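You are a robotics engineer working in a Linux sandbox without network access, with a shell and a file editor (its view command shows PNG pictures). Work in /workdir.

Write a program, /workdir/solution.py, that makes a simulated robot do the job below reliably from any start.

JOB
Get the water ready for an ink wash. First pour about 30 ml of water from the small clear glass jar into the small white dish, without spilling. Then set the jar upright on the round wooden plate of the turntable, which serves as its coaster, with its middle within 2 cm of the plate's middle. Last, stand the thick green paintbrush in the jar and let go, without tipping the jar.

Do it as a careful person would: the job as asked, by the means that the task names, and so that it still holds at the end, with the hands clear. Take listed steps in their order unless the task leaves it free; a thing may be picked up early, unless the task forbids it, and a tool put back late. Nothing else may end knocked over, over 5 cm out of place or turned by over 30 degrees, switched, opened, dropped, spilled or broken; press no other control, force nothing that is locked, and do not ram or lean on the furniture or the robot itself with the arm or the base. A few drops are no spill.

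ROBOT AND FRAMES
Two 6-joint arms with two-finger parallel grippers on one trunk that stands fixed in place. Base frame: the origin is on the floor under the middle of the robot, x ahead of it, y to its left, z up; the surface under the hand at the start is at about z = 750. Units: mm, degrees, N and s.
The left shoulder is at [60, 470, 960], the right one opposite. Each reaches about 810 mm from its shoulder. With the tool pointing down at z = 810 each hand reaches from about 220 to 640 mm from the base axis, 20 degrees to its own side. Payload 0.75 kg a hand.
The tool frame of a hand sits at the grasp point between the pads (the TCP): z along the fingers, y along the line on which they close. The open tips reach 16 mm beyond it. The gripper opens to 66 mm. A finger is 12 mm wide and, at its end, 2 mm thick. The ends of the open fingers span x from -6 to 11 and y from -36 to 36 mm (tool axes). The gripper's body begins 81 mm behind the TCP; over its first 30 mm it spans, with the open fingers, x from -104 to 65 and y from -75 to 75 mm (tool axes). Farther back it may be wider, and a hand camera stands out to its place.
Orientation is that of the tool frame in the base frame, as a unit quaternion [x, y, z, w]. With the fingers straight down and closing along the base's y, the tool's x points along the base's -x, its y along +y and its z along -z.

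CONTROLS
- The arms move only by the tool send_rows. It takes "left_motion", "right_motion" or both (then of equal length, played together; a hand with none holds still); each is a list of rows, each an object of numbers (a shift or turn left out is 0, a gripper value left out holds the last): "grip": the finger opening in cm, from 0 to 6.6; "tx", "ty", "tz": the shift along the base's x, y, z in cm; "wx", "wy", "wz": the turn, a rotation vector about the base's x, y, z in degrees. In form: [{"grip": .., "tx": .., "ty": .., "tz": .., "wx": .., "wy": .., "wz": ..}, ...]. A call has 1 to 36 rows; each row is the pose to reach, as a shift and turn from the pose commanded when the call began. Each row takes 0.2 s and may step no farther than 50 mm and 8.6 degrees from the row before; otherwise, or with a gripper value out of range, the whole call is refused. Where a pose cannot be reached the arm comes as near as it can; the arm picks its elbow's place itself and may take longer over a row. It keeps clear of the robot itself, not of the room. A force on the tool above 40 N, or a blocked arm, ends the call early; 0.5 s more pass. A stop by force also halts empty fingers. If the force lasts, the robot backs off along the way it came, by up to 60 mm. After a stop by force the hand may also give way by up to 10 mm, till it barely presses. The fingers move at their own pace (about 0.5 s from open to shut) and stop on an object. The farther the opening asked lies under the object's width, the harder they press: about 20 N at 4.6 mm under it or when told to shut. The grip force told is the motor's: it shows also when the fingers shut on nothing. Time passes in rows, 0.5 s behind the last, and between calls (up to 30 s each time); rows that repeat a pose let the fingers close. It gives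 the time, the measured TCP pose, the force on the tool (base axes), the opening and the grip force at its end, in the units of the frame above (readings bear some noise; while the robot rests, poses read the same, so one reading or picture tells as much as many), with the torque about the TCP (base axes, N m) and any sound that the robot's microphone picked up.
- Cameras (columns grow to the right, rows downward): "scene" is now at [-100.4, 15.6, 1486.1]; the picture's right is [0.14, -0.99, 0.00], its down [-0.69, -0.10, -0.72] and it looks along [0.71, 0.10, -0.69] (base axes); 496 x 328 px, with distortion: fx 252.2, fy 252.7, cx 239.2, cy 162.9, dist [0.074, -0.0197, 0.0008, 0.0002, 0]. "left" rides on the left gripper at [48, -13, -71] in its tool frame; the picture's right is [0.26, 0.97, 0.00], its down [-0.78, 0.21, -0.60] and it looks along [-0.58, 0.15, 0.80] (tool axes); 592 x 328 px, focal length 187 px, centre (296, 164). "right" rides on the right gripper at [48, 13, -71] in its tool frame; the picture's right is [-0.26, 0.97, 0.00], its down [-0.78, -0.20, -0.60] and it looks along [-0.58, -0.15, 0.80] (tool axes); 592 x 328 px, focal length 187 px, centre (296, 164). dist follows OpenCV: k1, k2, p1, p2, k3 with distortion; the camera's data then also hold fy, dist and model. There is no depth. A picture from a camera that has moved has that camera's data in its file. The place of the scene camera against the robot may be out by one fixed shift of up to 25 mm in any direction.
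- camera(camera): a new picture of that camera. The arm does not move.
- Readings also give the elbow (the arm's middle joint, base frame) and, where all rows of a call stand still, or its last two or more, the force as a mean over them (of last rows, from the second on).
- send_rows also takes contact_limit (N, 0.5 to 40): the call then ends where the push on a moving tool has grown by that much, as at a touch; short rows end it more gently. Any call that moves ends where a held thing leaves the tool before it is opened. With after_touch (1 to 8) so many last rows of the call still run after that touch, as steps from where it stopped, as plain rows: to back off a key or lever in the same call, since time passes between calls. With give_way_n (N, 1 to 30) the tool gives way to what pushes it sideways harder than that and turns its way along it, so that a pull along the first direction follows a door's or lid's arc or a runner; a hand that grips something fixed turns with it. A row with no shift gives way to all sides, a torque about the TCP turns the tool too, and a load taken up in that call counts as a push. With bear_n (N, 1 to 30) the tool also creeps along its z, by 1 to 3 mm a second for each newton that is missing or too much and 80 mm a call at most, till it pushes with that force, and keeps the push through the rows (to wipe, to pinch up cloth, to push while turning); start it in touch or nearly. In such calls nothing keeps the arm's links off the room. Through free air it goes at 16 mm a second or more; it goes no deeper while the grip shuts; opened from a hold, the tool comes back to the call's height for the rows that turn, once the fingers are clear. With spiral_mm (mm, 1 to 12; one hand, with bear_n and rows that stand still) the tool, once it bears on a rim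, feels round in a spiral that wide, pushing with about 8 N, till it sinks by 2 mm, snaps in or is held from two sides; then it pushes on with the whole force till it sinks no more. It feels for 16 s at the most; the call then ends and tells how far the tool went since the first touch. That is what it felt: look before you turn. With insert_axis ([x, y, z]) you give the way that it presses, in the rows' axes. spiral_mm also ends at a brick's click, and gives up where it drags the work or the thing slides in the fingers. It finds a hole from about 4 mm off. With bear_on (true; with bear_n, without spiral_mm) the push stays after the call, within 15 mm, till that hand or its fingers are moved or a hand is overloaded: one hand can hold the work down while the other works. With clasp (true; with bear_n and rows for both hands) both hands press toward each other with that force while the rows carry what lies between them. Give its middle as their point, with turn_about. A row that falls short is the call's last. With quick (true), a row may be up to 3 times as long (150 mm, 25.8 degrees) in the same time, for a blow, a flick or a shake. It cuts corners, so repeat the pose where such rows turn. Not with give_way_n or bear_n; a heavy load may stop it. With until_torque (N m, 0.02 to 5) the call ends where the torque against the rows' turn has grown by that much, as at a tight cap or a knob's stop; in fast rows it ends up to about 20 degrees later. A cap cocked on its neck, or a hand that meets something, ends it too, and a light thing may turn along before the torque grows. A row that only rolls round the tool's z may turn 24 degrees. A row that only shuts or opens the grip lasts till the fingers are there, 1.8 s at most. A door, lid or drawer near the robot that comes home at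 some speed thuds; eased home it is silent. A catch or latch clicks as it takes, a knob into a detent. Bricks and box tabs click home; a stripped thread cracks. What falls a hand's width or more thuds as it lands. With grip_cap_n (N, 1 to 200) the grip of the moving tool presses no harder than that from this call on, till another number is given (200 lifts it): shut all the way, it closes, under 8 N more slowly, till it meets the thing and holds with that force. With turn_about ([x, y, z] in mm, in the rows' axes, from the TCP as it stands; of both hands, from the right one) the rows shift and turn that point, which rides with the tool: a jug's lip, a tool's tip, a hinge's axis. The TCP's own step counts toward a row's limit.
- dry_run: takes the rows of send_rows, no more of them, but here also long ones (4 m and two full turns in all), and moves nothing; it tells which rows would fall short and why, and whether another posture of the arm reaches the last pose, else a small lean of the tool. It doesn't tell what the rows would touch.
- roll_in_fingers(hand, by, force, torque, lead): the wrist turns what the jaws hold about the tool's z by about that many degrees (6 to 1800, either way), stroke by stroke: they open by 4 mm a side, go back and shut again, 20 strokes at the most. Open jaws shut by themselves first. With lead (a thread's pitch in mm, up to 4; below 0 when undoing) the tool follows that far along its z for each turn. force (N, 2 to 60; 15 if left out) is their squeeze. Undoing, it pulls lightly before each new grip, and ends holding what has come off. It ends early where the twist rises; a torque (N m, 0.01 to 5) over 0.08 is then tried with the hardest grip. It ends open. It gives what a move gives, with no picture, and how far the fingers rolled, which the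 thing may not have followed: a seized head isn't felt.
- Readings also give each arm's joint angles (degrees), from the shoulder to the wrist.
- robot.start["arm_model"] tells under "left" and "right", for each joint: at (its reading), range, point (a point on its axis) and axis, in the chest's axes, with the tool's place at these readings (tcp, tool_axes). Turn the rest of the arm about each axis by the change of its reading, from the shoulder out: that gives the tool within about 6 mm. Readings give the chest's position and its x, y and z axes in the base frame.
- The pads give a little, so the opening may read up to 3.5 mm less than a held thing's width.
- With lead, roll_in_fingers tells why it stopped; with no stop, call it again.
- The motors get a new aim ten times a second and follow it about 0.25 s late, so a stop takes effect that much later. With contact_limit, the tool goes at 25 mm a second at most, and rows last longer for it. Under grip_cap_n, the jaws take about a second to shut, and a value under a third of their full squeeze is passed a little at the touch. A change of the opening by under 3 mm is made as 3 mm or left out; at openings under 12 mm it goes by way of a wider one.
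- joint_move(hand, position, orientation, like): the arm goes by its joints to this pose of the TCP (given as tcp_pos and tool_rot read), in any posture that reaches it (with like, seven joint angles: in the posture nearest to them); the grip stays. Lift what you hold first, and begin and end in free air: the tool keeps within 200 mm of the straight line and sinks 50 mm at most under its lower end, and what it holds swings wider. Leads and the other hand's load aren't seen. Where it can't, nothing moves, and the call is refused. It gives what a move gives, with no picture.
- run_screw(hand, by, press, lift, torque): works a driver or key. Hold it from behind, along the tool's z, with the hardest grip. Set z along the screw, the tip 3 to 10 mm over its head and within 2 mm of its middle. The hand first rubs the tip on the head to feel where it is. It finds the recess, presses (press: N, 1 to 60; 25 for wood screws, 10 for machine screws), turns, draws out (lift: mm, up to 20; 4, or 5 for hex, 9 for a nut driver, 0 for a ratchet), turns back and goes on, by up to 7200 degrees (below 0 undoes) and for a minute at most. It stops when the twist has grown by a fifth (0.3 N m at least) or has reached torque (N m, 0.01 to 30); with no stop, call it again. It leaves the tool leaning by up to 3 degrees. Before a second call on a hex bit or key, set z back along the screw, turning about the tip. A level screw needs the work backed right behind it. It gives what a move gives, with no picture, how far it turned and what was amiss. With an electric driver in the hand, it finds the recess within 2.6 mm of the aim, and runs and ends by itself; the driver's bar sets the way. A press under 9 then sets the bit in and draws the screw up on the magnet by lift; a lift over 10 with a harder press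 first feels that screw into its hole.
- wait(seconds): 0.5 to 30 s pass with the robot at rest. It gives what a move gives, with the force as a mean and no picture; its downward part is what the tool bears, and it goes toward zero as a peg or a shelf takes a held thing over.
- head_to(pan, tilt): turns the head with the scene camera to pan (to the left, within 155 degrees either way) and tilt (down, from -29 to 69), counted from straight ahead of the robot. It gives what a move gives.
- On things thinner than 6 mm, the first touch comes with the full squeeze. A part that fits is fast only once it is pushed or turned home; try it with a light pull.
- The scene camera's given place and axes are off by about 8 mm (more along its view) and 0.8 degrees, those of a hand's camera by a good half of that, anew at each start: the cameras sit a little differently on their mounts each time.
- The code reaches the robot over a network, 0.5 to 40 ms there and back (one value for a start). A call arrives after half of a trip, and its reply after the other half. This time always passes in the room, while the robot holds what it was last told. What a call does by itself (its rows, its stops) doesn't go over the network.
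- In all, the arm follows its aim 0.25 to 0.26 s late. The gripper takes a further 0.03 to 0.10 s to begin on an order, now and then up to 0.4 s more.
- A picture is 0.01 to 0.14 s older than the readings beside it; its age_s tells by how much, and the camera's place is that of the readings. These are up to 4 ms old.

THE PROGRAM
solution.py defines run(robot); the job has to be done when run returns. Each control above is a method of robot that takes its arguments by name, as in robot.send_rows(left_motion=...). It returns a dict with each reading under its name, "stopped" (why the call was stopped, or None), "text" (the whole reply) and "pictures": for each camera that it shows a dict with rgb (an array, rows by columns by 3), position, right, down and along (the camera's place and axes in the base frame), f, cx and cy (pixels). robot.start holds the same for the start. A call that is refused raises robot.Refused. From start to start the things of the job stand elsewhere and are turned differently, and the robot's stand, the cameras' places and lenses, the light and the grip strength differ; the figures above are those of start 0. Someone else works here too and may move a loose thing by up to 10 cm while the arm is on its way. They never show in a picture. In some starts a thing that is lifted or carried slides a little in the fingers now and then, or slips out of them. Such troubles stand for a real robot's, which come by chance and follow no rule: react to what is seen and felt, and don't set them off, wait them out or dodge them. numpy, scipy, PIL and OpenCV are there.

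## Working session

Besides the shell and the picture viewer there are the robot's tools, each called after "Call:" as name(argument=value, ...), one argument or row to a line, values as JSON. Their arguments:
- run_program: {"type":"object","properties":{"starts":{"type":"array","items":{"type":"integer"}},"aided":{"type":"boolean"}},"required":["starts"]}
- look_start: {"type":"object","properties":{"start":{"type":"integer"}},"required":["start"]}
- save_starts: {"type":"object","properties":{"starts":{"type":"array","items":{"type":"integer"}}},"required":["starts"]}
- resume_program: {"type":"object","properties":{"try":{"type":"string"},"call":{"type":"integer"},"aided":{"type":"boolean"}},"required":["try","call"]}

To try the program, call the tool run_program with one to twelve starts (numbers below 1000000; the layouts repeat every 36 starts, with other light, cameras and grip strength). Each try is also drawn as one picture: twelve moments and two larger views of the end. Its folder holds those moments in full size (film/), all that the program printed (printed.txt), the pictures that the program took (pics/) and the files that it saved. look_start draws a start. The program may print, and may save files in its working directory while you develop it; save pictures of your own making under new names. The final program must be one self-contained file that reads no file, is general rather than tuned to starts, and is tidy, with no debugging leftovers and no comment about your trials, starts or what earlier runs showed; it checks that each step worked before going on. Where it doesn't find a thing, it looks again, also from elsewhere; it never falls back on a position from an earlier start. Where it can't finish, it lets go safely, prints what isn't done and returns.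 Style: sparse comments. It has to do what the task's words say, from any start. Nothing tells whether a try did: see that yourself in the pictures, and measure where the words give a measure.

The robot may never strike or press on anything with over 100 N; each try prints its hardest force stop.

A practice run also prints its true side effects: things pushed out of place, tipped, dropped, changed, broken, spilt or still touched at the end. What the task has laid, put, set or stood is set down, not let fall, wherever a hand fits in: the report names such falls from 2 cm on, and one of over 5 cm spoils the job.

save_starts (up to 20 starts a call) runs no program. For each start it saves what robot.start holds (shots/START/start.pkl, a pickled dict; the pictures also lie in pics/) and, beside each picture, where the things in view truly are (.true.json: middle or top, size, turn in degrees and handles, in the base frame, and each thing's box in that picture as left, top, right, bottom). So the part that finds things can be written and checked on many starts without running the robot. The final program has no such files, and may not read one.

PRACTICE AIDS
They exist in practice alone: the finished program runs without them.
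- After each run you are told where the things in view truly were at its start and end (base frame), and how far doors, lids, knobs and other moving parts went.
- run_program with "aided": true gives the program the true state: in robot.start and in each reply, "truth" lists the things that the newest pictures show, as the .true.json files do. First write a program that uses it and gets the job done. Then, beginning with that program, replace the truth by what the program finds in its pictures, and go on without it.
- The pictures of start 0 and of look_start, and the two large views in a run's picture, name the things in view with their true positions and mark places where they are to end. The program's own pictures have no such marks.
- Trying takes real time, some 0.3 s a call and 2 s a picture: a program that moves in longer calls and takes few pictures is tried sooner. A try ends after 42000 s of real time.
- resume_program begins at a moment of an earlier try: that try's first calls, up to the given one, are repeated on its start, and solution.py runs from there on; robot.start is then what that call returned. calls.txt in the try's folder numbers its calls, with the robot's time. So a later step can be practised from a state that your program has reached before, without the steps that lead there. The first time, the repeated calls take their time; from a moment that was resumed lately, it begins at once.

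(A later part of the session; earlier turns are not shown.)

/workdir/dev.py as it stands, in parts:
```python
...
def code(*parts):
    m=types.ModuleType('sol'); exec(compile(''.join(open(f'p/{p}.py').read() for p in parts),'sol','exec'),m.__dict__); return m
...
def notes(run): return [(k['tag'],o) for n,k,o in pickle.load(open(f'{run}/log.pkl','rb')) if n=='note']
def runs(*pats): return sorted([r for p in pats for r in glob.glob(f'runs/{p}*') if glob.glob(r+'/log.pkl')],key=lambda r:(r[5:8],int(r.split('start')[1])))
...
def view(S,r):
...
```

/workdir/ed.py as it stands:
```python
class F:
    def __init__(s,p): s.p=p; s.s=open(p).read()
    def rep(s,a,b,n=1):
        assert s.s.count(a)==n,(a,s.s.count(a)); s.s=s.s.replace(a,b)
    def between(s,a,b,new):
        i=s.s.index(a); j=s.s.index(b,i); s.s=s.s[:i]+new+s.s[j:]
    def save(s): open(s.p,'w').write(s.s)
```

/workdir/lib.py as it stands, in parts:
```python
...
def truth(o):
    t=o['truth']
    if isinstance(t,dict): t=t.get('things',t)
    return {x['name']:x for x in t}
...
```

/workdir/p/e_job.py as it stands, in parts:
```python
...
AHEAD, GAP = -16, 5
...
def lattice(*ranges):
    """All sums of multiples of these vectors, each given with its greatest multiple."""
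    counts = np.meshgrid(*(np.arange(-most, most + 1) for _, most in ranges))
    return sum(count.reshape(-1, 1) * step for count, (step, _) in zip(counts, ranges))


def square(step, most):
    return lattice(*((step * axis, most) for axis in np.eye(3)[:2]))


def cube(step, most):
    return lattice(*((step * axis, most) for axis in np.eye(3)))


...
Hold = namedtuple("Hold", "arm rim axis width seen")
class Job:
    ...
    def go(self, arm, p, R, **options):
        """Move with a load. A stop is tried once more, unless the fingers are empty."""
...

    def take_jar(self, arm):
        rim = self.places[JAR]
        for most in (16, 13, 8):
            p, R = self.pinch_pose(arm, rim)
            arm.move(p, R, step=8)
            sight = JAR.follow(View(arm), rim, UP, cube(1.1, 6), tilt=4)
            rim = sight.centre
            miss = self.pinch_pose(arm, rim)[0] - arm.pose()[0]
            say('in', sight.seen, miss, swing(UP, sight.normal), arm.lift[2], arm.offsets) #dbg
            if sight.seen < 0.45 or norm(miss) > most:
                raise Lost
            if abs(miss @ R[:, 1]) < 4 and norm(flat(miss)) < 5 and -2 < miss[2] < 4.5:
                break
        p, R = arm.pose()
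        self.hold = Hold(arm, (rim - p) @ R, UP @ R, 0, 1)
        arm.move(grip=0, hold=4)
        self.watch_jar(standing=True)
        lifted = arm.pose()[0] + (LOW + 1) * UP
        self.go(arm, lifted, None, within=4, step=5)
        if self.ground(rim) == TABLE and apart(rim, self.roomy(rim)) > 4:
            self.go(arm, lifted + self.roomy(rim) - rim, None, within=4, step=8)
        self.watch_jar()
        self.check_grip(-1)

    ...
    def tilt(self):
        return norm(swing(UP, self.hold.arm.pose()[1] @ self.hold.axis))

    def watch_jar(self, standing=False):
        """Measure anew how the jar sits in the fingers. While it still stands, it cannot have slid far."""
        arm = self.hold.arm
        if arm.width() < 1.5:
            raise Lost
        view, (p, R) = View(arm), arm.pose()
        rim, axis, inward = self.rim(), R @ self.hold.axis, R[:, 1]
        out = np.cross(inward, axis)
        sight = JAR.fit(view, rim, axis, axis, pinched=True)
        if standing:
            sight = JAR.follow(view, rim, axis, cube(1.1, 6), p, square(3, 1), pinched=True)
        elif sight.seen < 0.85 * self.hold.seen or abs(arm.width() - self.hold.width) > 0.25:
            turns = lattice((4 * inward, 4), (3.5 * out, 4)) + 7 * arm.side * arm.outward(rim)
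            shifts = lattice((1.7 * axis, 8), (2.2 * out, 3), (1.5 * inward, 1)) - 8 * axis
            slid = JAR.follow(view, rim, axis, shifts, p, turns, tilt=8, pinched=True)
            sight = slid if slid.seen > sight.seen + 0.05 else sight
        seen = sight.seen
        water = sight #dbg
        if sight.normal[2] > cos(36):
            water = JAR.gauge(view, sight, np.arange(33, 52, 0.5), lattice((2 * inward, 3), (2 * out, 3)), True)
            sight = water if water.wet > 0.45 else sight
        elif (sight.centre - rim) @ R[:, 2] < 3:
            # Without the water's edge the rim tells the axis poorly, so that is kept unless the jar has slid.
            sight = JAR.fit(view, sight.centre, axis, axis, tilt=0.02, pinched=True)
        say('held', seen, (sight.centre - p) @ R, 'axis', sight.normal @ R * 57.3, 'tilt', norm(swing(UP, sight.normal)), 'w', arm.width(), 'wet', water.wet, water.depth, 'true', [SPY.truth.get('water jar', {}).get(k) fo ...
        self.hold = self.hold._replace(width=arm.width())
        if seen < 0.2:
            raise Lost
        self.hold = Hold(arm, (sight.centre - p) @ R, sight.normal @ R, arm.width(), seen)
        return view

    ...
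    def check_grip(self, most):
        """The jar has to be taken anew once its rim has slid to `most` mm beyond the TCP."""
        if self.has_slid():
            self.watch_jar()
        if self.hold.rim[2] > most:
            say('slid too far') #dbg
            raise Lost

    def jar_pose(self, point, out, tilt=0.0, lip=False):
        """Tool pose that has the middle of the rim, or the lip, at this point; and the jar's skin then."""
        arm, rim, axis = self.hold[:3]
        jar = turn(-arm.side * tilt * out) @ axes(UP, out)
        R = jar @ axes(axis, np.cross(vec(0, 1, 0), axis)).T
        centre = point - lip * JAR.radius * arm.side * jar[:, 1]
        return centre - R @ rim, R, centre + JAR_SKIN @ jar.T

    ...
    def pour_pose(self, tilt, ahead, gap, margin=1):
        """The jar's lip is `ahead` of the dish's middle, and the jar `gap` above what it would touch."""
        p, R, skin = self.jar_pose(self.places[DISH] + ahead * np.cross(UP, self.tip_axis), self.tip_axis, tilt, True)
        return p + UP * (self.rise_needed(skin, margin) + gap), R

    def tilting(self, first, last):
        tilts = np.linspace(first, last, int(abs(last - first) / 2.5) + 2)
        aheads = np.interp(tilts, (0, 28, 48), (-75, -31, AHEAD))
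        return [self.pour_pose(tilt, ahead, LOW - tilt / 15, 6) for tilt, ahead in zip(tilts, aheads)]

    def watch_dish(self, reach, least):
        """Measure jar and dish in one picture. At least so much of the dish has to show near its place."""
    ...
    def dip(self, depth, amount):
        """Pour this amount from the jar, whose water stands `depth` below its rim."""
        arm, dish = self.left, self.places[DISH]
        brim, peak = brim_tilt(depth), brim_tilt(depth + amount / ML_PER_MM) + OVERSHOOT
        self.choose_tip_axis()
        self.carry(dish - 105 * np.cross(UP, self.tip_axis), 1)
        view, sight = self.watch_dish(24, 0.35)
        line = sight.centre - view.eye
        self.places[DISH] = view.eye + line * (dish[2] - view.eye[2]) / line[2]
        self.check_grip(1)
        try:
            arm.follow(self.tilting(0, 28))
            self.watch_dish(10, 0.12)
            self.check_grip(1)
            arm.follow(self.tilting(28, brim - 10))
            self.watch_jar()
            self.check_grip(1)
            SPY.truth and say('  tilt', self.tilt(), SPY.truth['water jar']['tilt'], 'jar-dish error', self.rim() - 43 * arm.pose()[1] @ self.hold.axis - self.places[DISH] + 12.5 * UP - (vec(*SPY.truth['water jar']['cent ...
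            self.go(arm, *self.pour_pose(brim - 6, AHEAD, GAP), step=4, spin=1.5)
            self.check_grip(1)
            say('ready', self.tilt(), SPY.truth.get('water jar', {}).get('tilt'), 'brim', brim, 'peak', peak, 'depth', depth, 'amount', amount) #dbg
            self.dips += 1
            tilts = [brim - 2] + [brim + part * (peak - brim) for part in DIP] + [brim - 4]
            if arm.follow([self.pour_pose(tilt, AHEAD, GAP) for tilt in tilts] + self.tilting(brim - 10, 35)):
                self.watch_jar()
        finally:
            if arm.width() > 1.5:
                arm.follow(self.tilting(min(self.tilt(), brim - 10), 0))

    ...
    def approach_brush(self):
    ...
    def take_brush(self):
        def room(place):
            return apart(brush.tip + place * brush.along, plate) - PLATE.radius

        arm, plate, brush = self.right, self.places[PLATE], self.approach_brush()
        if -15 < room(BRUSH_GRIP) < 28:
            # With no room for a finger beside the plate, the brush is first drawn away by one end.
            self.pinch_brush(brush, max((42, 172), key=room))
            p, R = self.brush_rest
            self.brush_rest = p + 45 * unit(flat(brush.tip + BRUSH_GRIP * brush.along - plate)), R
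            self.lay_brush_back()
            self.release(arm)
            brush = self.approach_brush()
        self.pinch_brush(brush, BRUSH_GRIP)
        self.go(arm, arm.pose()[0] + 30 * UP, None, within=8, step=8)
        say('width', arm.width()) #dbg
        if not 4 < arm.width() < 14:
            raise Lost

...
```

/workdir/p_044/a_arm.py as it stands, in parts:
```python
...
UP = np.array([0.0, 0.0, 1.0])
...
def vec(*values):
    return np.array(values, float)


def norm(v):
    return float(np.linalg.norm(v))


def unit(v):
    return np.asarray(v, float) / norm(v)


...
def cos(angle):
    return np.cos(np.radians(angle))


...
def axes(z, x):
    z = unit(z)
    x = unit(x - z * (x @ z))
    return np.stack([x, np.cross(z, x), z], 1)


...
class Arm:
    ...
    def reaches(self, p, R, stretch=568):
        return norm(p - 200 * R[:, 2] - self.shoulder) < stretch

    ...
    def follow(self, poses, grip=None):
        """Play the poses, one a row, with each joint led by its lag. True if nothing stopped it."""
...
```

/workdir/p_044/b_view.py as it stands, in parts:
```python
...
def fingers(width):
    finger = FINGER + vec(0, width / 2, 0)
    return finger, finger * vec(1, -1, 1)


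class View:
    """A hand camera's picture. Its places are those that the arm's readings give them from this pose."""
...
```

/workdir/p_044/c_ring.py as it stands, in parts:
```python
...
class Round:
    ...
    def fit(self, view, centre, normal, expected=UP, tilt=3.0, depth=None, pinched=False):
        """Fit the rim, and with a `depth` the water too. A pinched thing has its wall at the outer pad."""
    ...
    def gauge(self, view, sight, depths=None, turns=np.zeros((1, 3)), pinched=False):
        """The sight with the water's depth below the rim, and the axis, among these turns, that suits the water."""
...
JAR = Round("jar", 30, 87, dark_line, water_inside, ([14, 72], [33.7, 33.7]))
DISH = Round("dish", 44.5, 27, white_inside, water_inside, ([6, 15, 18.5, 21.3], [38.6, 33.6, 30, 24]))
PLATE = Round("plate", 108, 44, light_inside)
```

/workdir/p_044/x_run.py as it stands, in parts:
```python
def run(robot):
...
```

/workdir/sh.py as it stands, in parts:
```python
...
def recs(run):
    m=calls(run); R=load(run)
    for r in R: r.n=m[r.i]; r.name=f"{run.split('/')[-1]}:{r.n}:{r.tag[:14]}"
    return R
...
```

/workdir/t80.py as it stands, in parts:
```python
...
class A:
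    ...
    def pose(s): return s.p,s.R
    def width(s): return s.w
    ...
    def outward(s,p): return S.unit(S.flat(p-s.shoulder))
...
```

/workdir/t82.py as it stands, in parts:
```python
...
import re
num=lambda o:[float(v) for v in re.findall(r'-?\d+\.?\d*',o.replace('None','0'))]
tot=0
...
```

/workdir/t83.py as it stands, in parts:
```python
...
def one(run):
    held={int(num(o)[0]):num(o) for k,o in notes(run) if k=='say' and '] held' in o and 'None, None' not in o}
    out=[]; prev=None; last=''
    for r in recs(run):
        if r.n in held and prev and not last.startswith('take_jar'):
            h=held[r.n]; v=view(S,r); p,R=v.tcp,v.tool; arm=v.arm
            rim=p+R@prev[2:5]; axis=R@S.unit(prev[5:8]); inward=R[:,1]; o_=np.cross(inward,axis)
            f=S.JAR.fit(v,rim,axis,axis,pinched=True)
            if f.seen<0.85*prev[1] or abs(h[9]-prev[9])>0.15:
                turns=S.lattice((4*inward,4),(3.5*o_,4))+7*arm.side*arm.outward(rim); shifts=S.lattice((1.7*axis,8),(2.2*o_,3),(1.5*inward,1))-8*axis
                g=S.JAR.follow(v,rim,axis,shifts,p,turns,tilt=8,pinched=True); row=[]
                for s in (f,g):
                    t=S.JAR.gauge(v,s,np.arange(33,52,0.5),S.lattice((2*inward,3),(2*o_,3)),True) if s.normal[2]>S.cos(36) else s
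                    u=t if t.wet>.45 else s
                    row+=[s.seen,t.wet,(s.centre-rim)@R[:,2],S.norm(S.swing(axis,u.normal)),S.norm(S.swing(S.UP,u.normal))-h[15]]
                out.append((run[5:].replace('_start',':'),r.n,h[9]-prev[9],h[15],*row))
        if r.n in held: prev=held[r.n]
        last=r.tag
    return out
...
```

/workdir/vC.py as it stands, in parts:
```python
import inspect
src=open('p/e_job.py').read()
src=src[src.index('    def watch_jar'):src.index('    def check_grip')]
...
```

View /workdir/v/a.png

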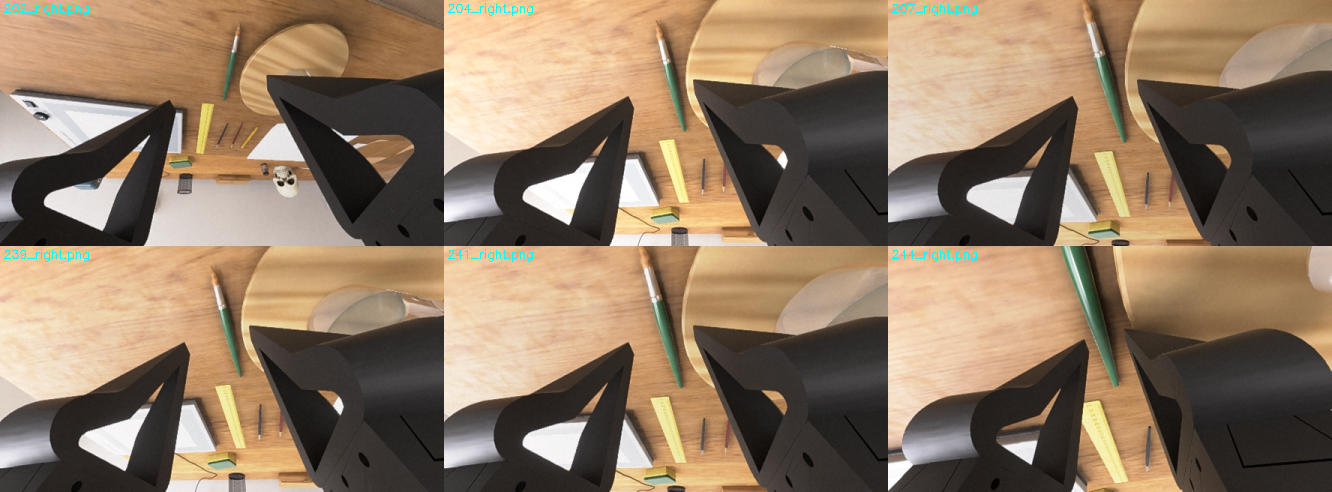

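```bash
cd /workdir && cp -r p p_046 && PYTHONPATH=. python3 - <<'E'
from ed import F
f=F('p/e_job.py')
f.between('''    def watch_jar(self, standing=False):''','''        say('held',''','''    def watch_jar(self, standing=False):
        """Measure anew how the jar sits in the fingers. While it still stands, it cannot have slid far."""
        def credit(sight):
            # A finger's edge can pass for the rim of a jar that has moved up into the hand, which it never does.
            return sight.seen * (standing or (sight.centre - rim) @ R[:, 2] > -7)

        arm = self.hold.arm
        if arm.width() < 1.5:
            raise Lost
        view, (p, R) = View(arm), arm.pose()
        rim, axis, inward = self.rim(), R @ self.hold.axis, R[:, 1]
        out = np.cross(inward, axis)
        sight, slid = JAR.fit(view, rim, axis, axis, pinched=True), False
        if standing:
            sight = JAR.follow(view, rim, axis, cube(1.1, 6), p, square(3, 1), pinched=True)
        elif credit(sight) < 0.85 * self.hold.seen or abs(arm.width() - self.hold.width) > 0.25:
            turns = lattice((4 * inward, 4), (3.5 * out, 4)) + 7 * arm.side * arm.outward(rim)
            shifts = lattice((1.7 * axis, 7), (2.2 * out, 3), (1.5 * inward, 1)) - 10 * axis
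            rival = JAR.follow(view, rim, axis, shifts, p, turns, tilt=8, pinched=True)
            slid = credit(rival) > credit(sight) + 0.15
            sight = rival if slid else sight
        seen = credit(sight)
        water = sight #dbg
        if sight.normal[2] > cos(36):
            water = JAR.gauge(view, sight, np.arange(33, 52, 0.5), lattice((2 * inward, 3), (2 * out, 3)), True)
            sight = water if water.wet > 0.45 and credit(water) else sight
        elif not (slid and seen > 0.55):
            # Without the water's edge the rim tells the axis poorly, so that is kept unless the jar has slid.
            sight = JAR.fit(view, sight.centre, axis, axis, tilt=0.02, pinched=True)
''')
f.rep('''    def jar_pose(self''','''    def check_steady(self, before):
        """A jar that has shifted while being tipped would pour too soon or too late."""
        self.check_grip(1)
        if norm(self.hold.rim - before.rim) > 5.5 or abs(self.hold.width - before.width) > 1.2:
            raise Lost

    def jar_pose(self''')
f.between('''        try:
            arm.follow(self.tilting(0, 28))''','''            say('ready',''','''        upright = self.hold
        try:
            arm.follow(self.tilting(0, 28))
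            self.watch_dish(10, 0.12)
            self.check_steady(upright)
            arm.follow(self.tilting(28, brim - 10))
            self.watch_jar()
            self.check_steady(upright)
            SPY.truth and say('  tilt', self.tilt(), SPY.truth['water jar']['tilt'], 'jar-dish error', self.rim() - 43 * arm.pose()[1] @ self.hold.axis - self.places[DISH] + 12.5 * UP - (vec(*SPY.truth['water jar']['centre']) - SPY.truth['mixing dish']['centre']), self.tip_axis * 10) #dbg
            self.go(arm, *self.pour_pose(brim - 6, AHEAD, GAP), step=4, spin=1.5)
            self.check_steady(upright)
''')
f.rep('''        arm, plate, brush = self.right, self.places[PLATE], self.approach_brush()
''','''        def ease(place):
            return arm.reaches(brush.tip + place * brush.along, axes(-UP, -brush.along), 590), room(place)

        arm, plate, brush = self.right, self.places[PLATE], self.approach_brush()
''')
f.rep("max((42, 172), key=room)","max((42, 172), key=ease)")
f.save()
E
cat > t84.py <<'E'
from sh import *
import re,types
from multiprocessing import Pool
S=code('a_arm','b_view','c_ring','d_brush','e_job')
S.say=lambda *a:None; S.SPY=types.SimpleNamespace(truth={})
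num=lambda o:[float(v) for v in re.findall(r'-?\d+\.?\d*',o.replace('None','0'))]
def one(run):
    held={int(num(o)[0]):num(o) for k,o in notes(run) if k=='say' and '] held' in o and 'None, None' not in o}
    out=[]; J=S.Job.__new__(S.Job); J.hold=None; last=''
    for r in recs(run):
        if r.n in held:
            h=held[r.n]; arm=view(S,r).arm
            if last.startswith('take_jar') or J.hold is None: J.hold=S.Hold(arm,np.array(h[2:5]),S.unit(h[5:8]),h[9],h[1])
            else:
                J.hold=J.hold._replace(arm=arm); lost=0
                try: J.watch_jar()
                except S.Lost: lost=1
                out.append((run[5:].replace('_start',':'),r.n,lost,h[15],h[8]-h[15],J.tilt()-h[15],J.hold.rim[2],h[4],J.hold.seen,h[1]))
        last=r.tag
    return out
with Pool(2) as P: O=sum(P.map(one,runs(*sys.argv[1:])),[])
A=np.array([o[2:] for o in O]); print(len(O),'lost',A[:,0].sum(),'tilt err old %.2f new %.2f'%(np.abs(A[:,2]).mean(),np.abs(A[:,3]).mean()))
for o in O:
    if o[2] or abs(o[5])>4 or abs(o[4])>4 or abs(o[6]-o[7])>5: print('%s %d lost%d T%.0f eold %.0f enew %.0f z %.0f/%.0f seen %.2f/%.2f'%o)
E
time python3 t84.py 038 039 04
```

```text
884 lost 0.0 tilt err old 0.71 new 0.70
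038:303 29 lost0 T0 eold 20 enew 14 z -2/0 seen 0.50/0.33
039:307 44 lost0 T6 eold -5 enew -4 z -10/-9 seen 0.56/0.59
040:10 84 lost0 T4 eold 5 enew 5 z -1/-1 seen 0.45/0.45
040:307 30 lost0 T0 eold 5 enew 5 z -11/-11 seen 0.50/0.50
040:307 34 lost0 T13 eold -1 enew 0 z -3/4 seen 0.49/0.68
041:307 30 lost0 T2 eold 4 enew 7 z -8/-10 seen 0.57/0.52
041:307 45 lost0 T7 eold -5 enew 1 z -13/-9 seen 0.49/0.57
042:23 30 lost0 T1 eold -0 enew 3 z -15/-10 seen 0.50/0.52
043:87 162 lost0 T2 eold 14 enew 14 z 1/1 seen 0.38/0.38
047:343 36 lost0 T38 eold 6 enew -0 z -11/-10 seen 0.87/0.87
real	3m46.505s
user	5m29.635s
sys	0m6.105s
```

```bash
cd /workdir && ls && md5sum solution.py final_045.py && diff -r p p_046; wc -l p/*.py
```

```text
__pycache__
crop.py
dev.py
ed.py
ex1.py
ex2.py
ex3.py
ex4.py
ex5.py
ex6.py
final.py
final_030.py
final_036.py
final_045.py
lay.py
lib.py
lip.py
mk.sh
mkp.py
mkx.sh
model0.py
mont.py
p
p_017
p_020
p_025
p_029
p_031
p_035
p_037exp
p_038
p_041
p_044
p_046
pics
pk.py
raw.py
rp.py
runs
says.py
see.py
sh.py
shots
show.py
solution.py
start0
summ.py
t1.py
t10.py
t11.py
t12.py
t13.py
t14.py
t15.py
t16.py
t17.py
t18.py
t19.py
t2.py
t20.py
t21.py
t22.py
t23.py
t24.py
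t25.py
t26.py
t27.py
t28.py
t29.py
t3.py
t30.py
t31.py
t32.py
t33.py
t34.py
t35.py
t36.py
t37.py
t38.py
t39.py
t4.py
t40.py
t41.py
t42.py
t43.py
t44.py
t45.py
t46.py
t47.py
t48.py
t49.py
t5.py
t50.py
t51.py
t52.py
t53.py
t54.py
t55.py
t56.py
t57.py
t58.py
t59.py
t6.py
t60.py
t61.py
t62.py
t63.py
t64.py
t65.py
t66.py
t67.py
t68.py
t69.py
t7.py
t70.py
t71.py
t72.py
t73.py
t74.py
t75.py
t76.py
t77.py
t78.py
t79.py
t8.py
t80.py
t81.py
t82.py
t83.py
t84.py
t9.py
v
vA.py
vAB.py
vB.py
vC.py
vD.py
vS.py
vS70.py
vS85.py
var.py
vis.py
wet.py
802e2dd7a428d9620922803f44cc16ba  solution.py
802e2dd7a428d9620922803f44cc16ba  final_045.py
diff -r p/e_job.py p_046/e_job.py
231,234d230
<         def credit(sight):
<             # A finger's edge can pass for the rim of a jar that has moved up into the hand, which it never does.
<             return sight.seen * (standing or (sight.centre - rim) @ R[:, 2] > -7)
< 
241c237
<         sight, slid = JAR.fit(view, rim, axis, axis, pinched=True), False
---
>         sight = JAR.fit(view, rim, axis, axis, pinched=True)
244c240
<         elif credit(sight) < 0.85 * self.hold.seen or abs(arm.width() - self.hold.width) > 0.25:
---
>         elif sight.seen < 0.85 * self.hold.seen or abs(arm.width() - self.hold.width) > 0.25:
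246,250c242,245
<             shifts = lattice((1.7 * axis, 7), (2.2 * out, 3), (1.5 * inward, 1)) - 10 * axis
<             rival = JAR.follow(view, rim, axis, shifts, p, turns, tilt=8, pinched=True)
<             slid = credit(rival) > credit(sight) + 0.15
<             sight = rival if slid else sight
<         seen = credit(sight)
---
>             shifts = lattice((1.7 * axis, 8), (2.2 * out, 3), (1.5 * inward, 1)) - 8 * axis
>             slid = JAR.follow(view, rim, axis, shifts, p, turns, tilt=8, pinched=True)
>             sight = slid if slid.seen > sight.seen + 0.05 else sight
>         seen = sight.seen
254,255c249,250
<             sight = water if water.wet > 0.45 and credit(water) else sight
<         elif not (slid and seen > 0.55):
---
>             sight = water if water.wet > 0.45 else sight
>         elif (sight.centre - rim) @ R[:, 2] < 3:
276,281d270
<     def check_steady(self, before):
<         """A jar that has shifted while being tipped would pour too soon or too late."""
<         self.check_grip(1)
<         if norm(self.hold.rim - before.rim) > 5.5 or abs(self.hold.width - before.width) > 1.2:
<             raise Lost
< 
410d398
<         upright = self.hold
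414c402
<             self.check_steady(upright)
---
>             self.check_grip(1)
417c405
<             self.check_steady(upright)
---
>             self.check_grip(1)
420c408
<             self.check_steady(upright)
---
>             self.check_grip(1)
573,575d560
<         def ease(place):
<             return arm.reaches(brush.tip + place * brush.along, axes(-UP, -brush.along), 590), room(place)
< 
579c564
<             self.pinch_brush(brush, max((42, 172), key=ease))
---
>             self.pinch_brush(brush, max((42, 172), key=room))
  204 p/a_arm.py
  105 p/b_view.py
  149 p/c_ring.py
   64 p/d_brush.py
  720 p/e_job.py
  226 p/old_d_jar.py
   22 p/x_data1.py
    8 p/x_data2.py
    7 p/x_pass.py
    8 p/x_pour.py
    6 p/x_resume.py
   15 p/x_run.py
   48 p/z_spy.py
 1582 total
```

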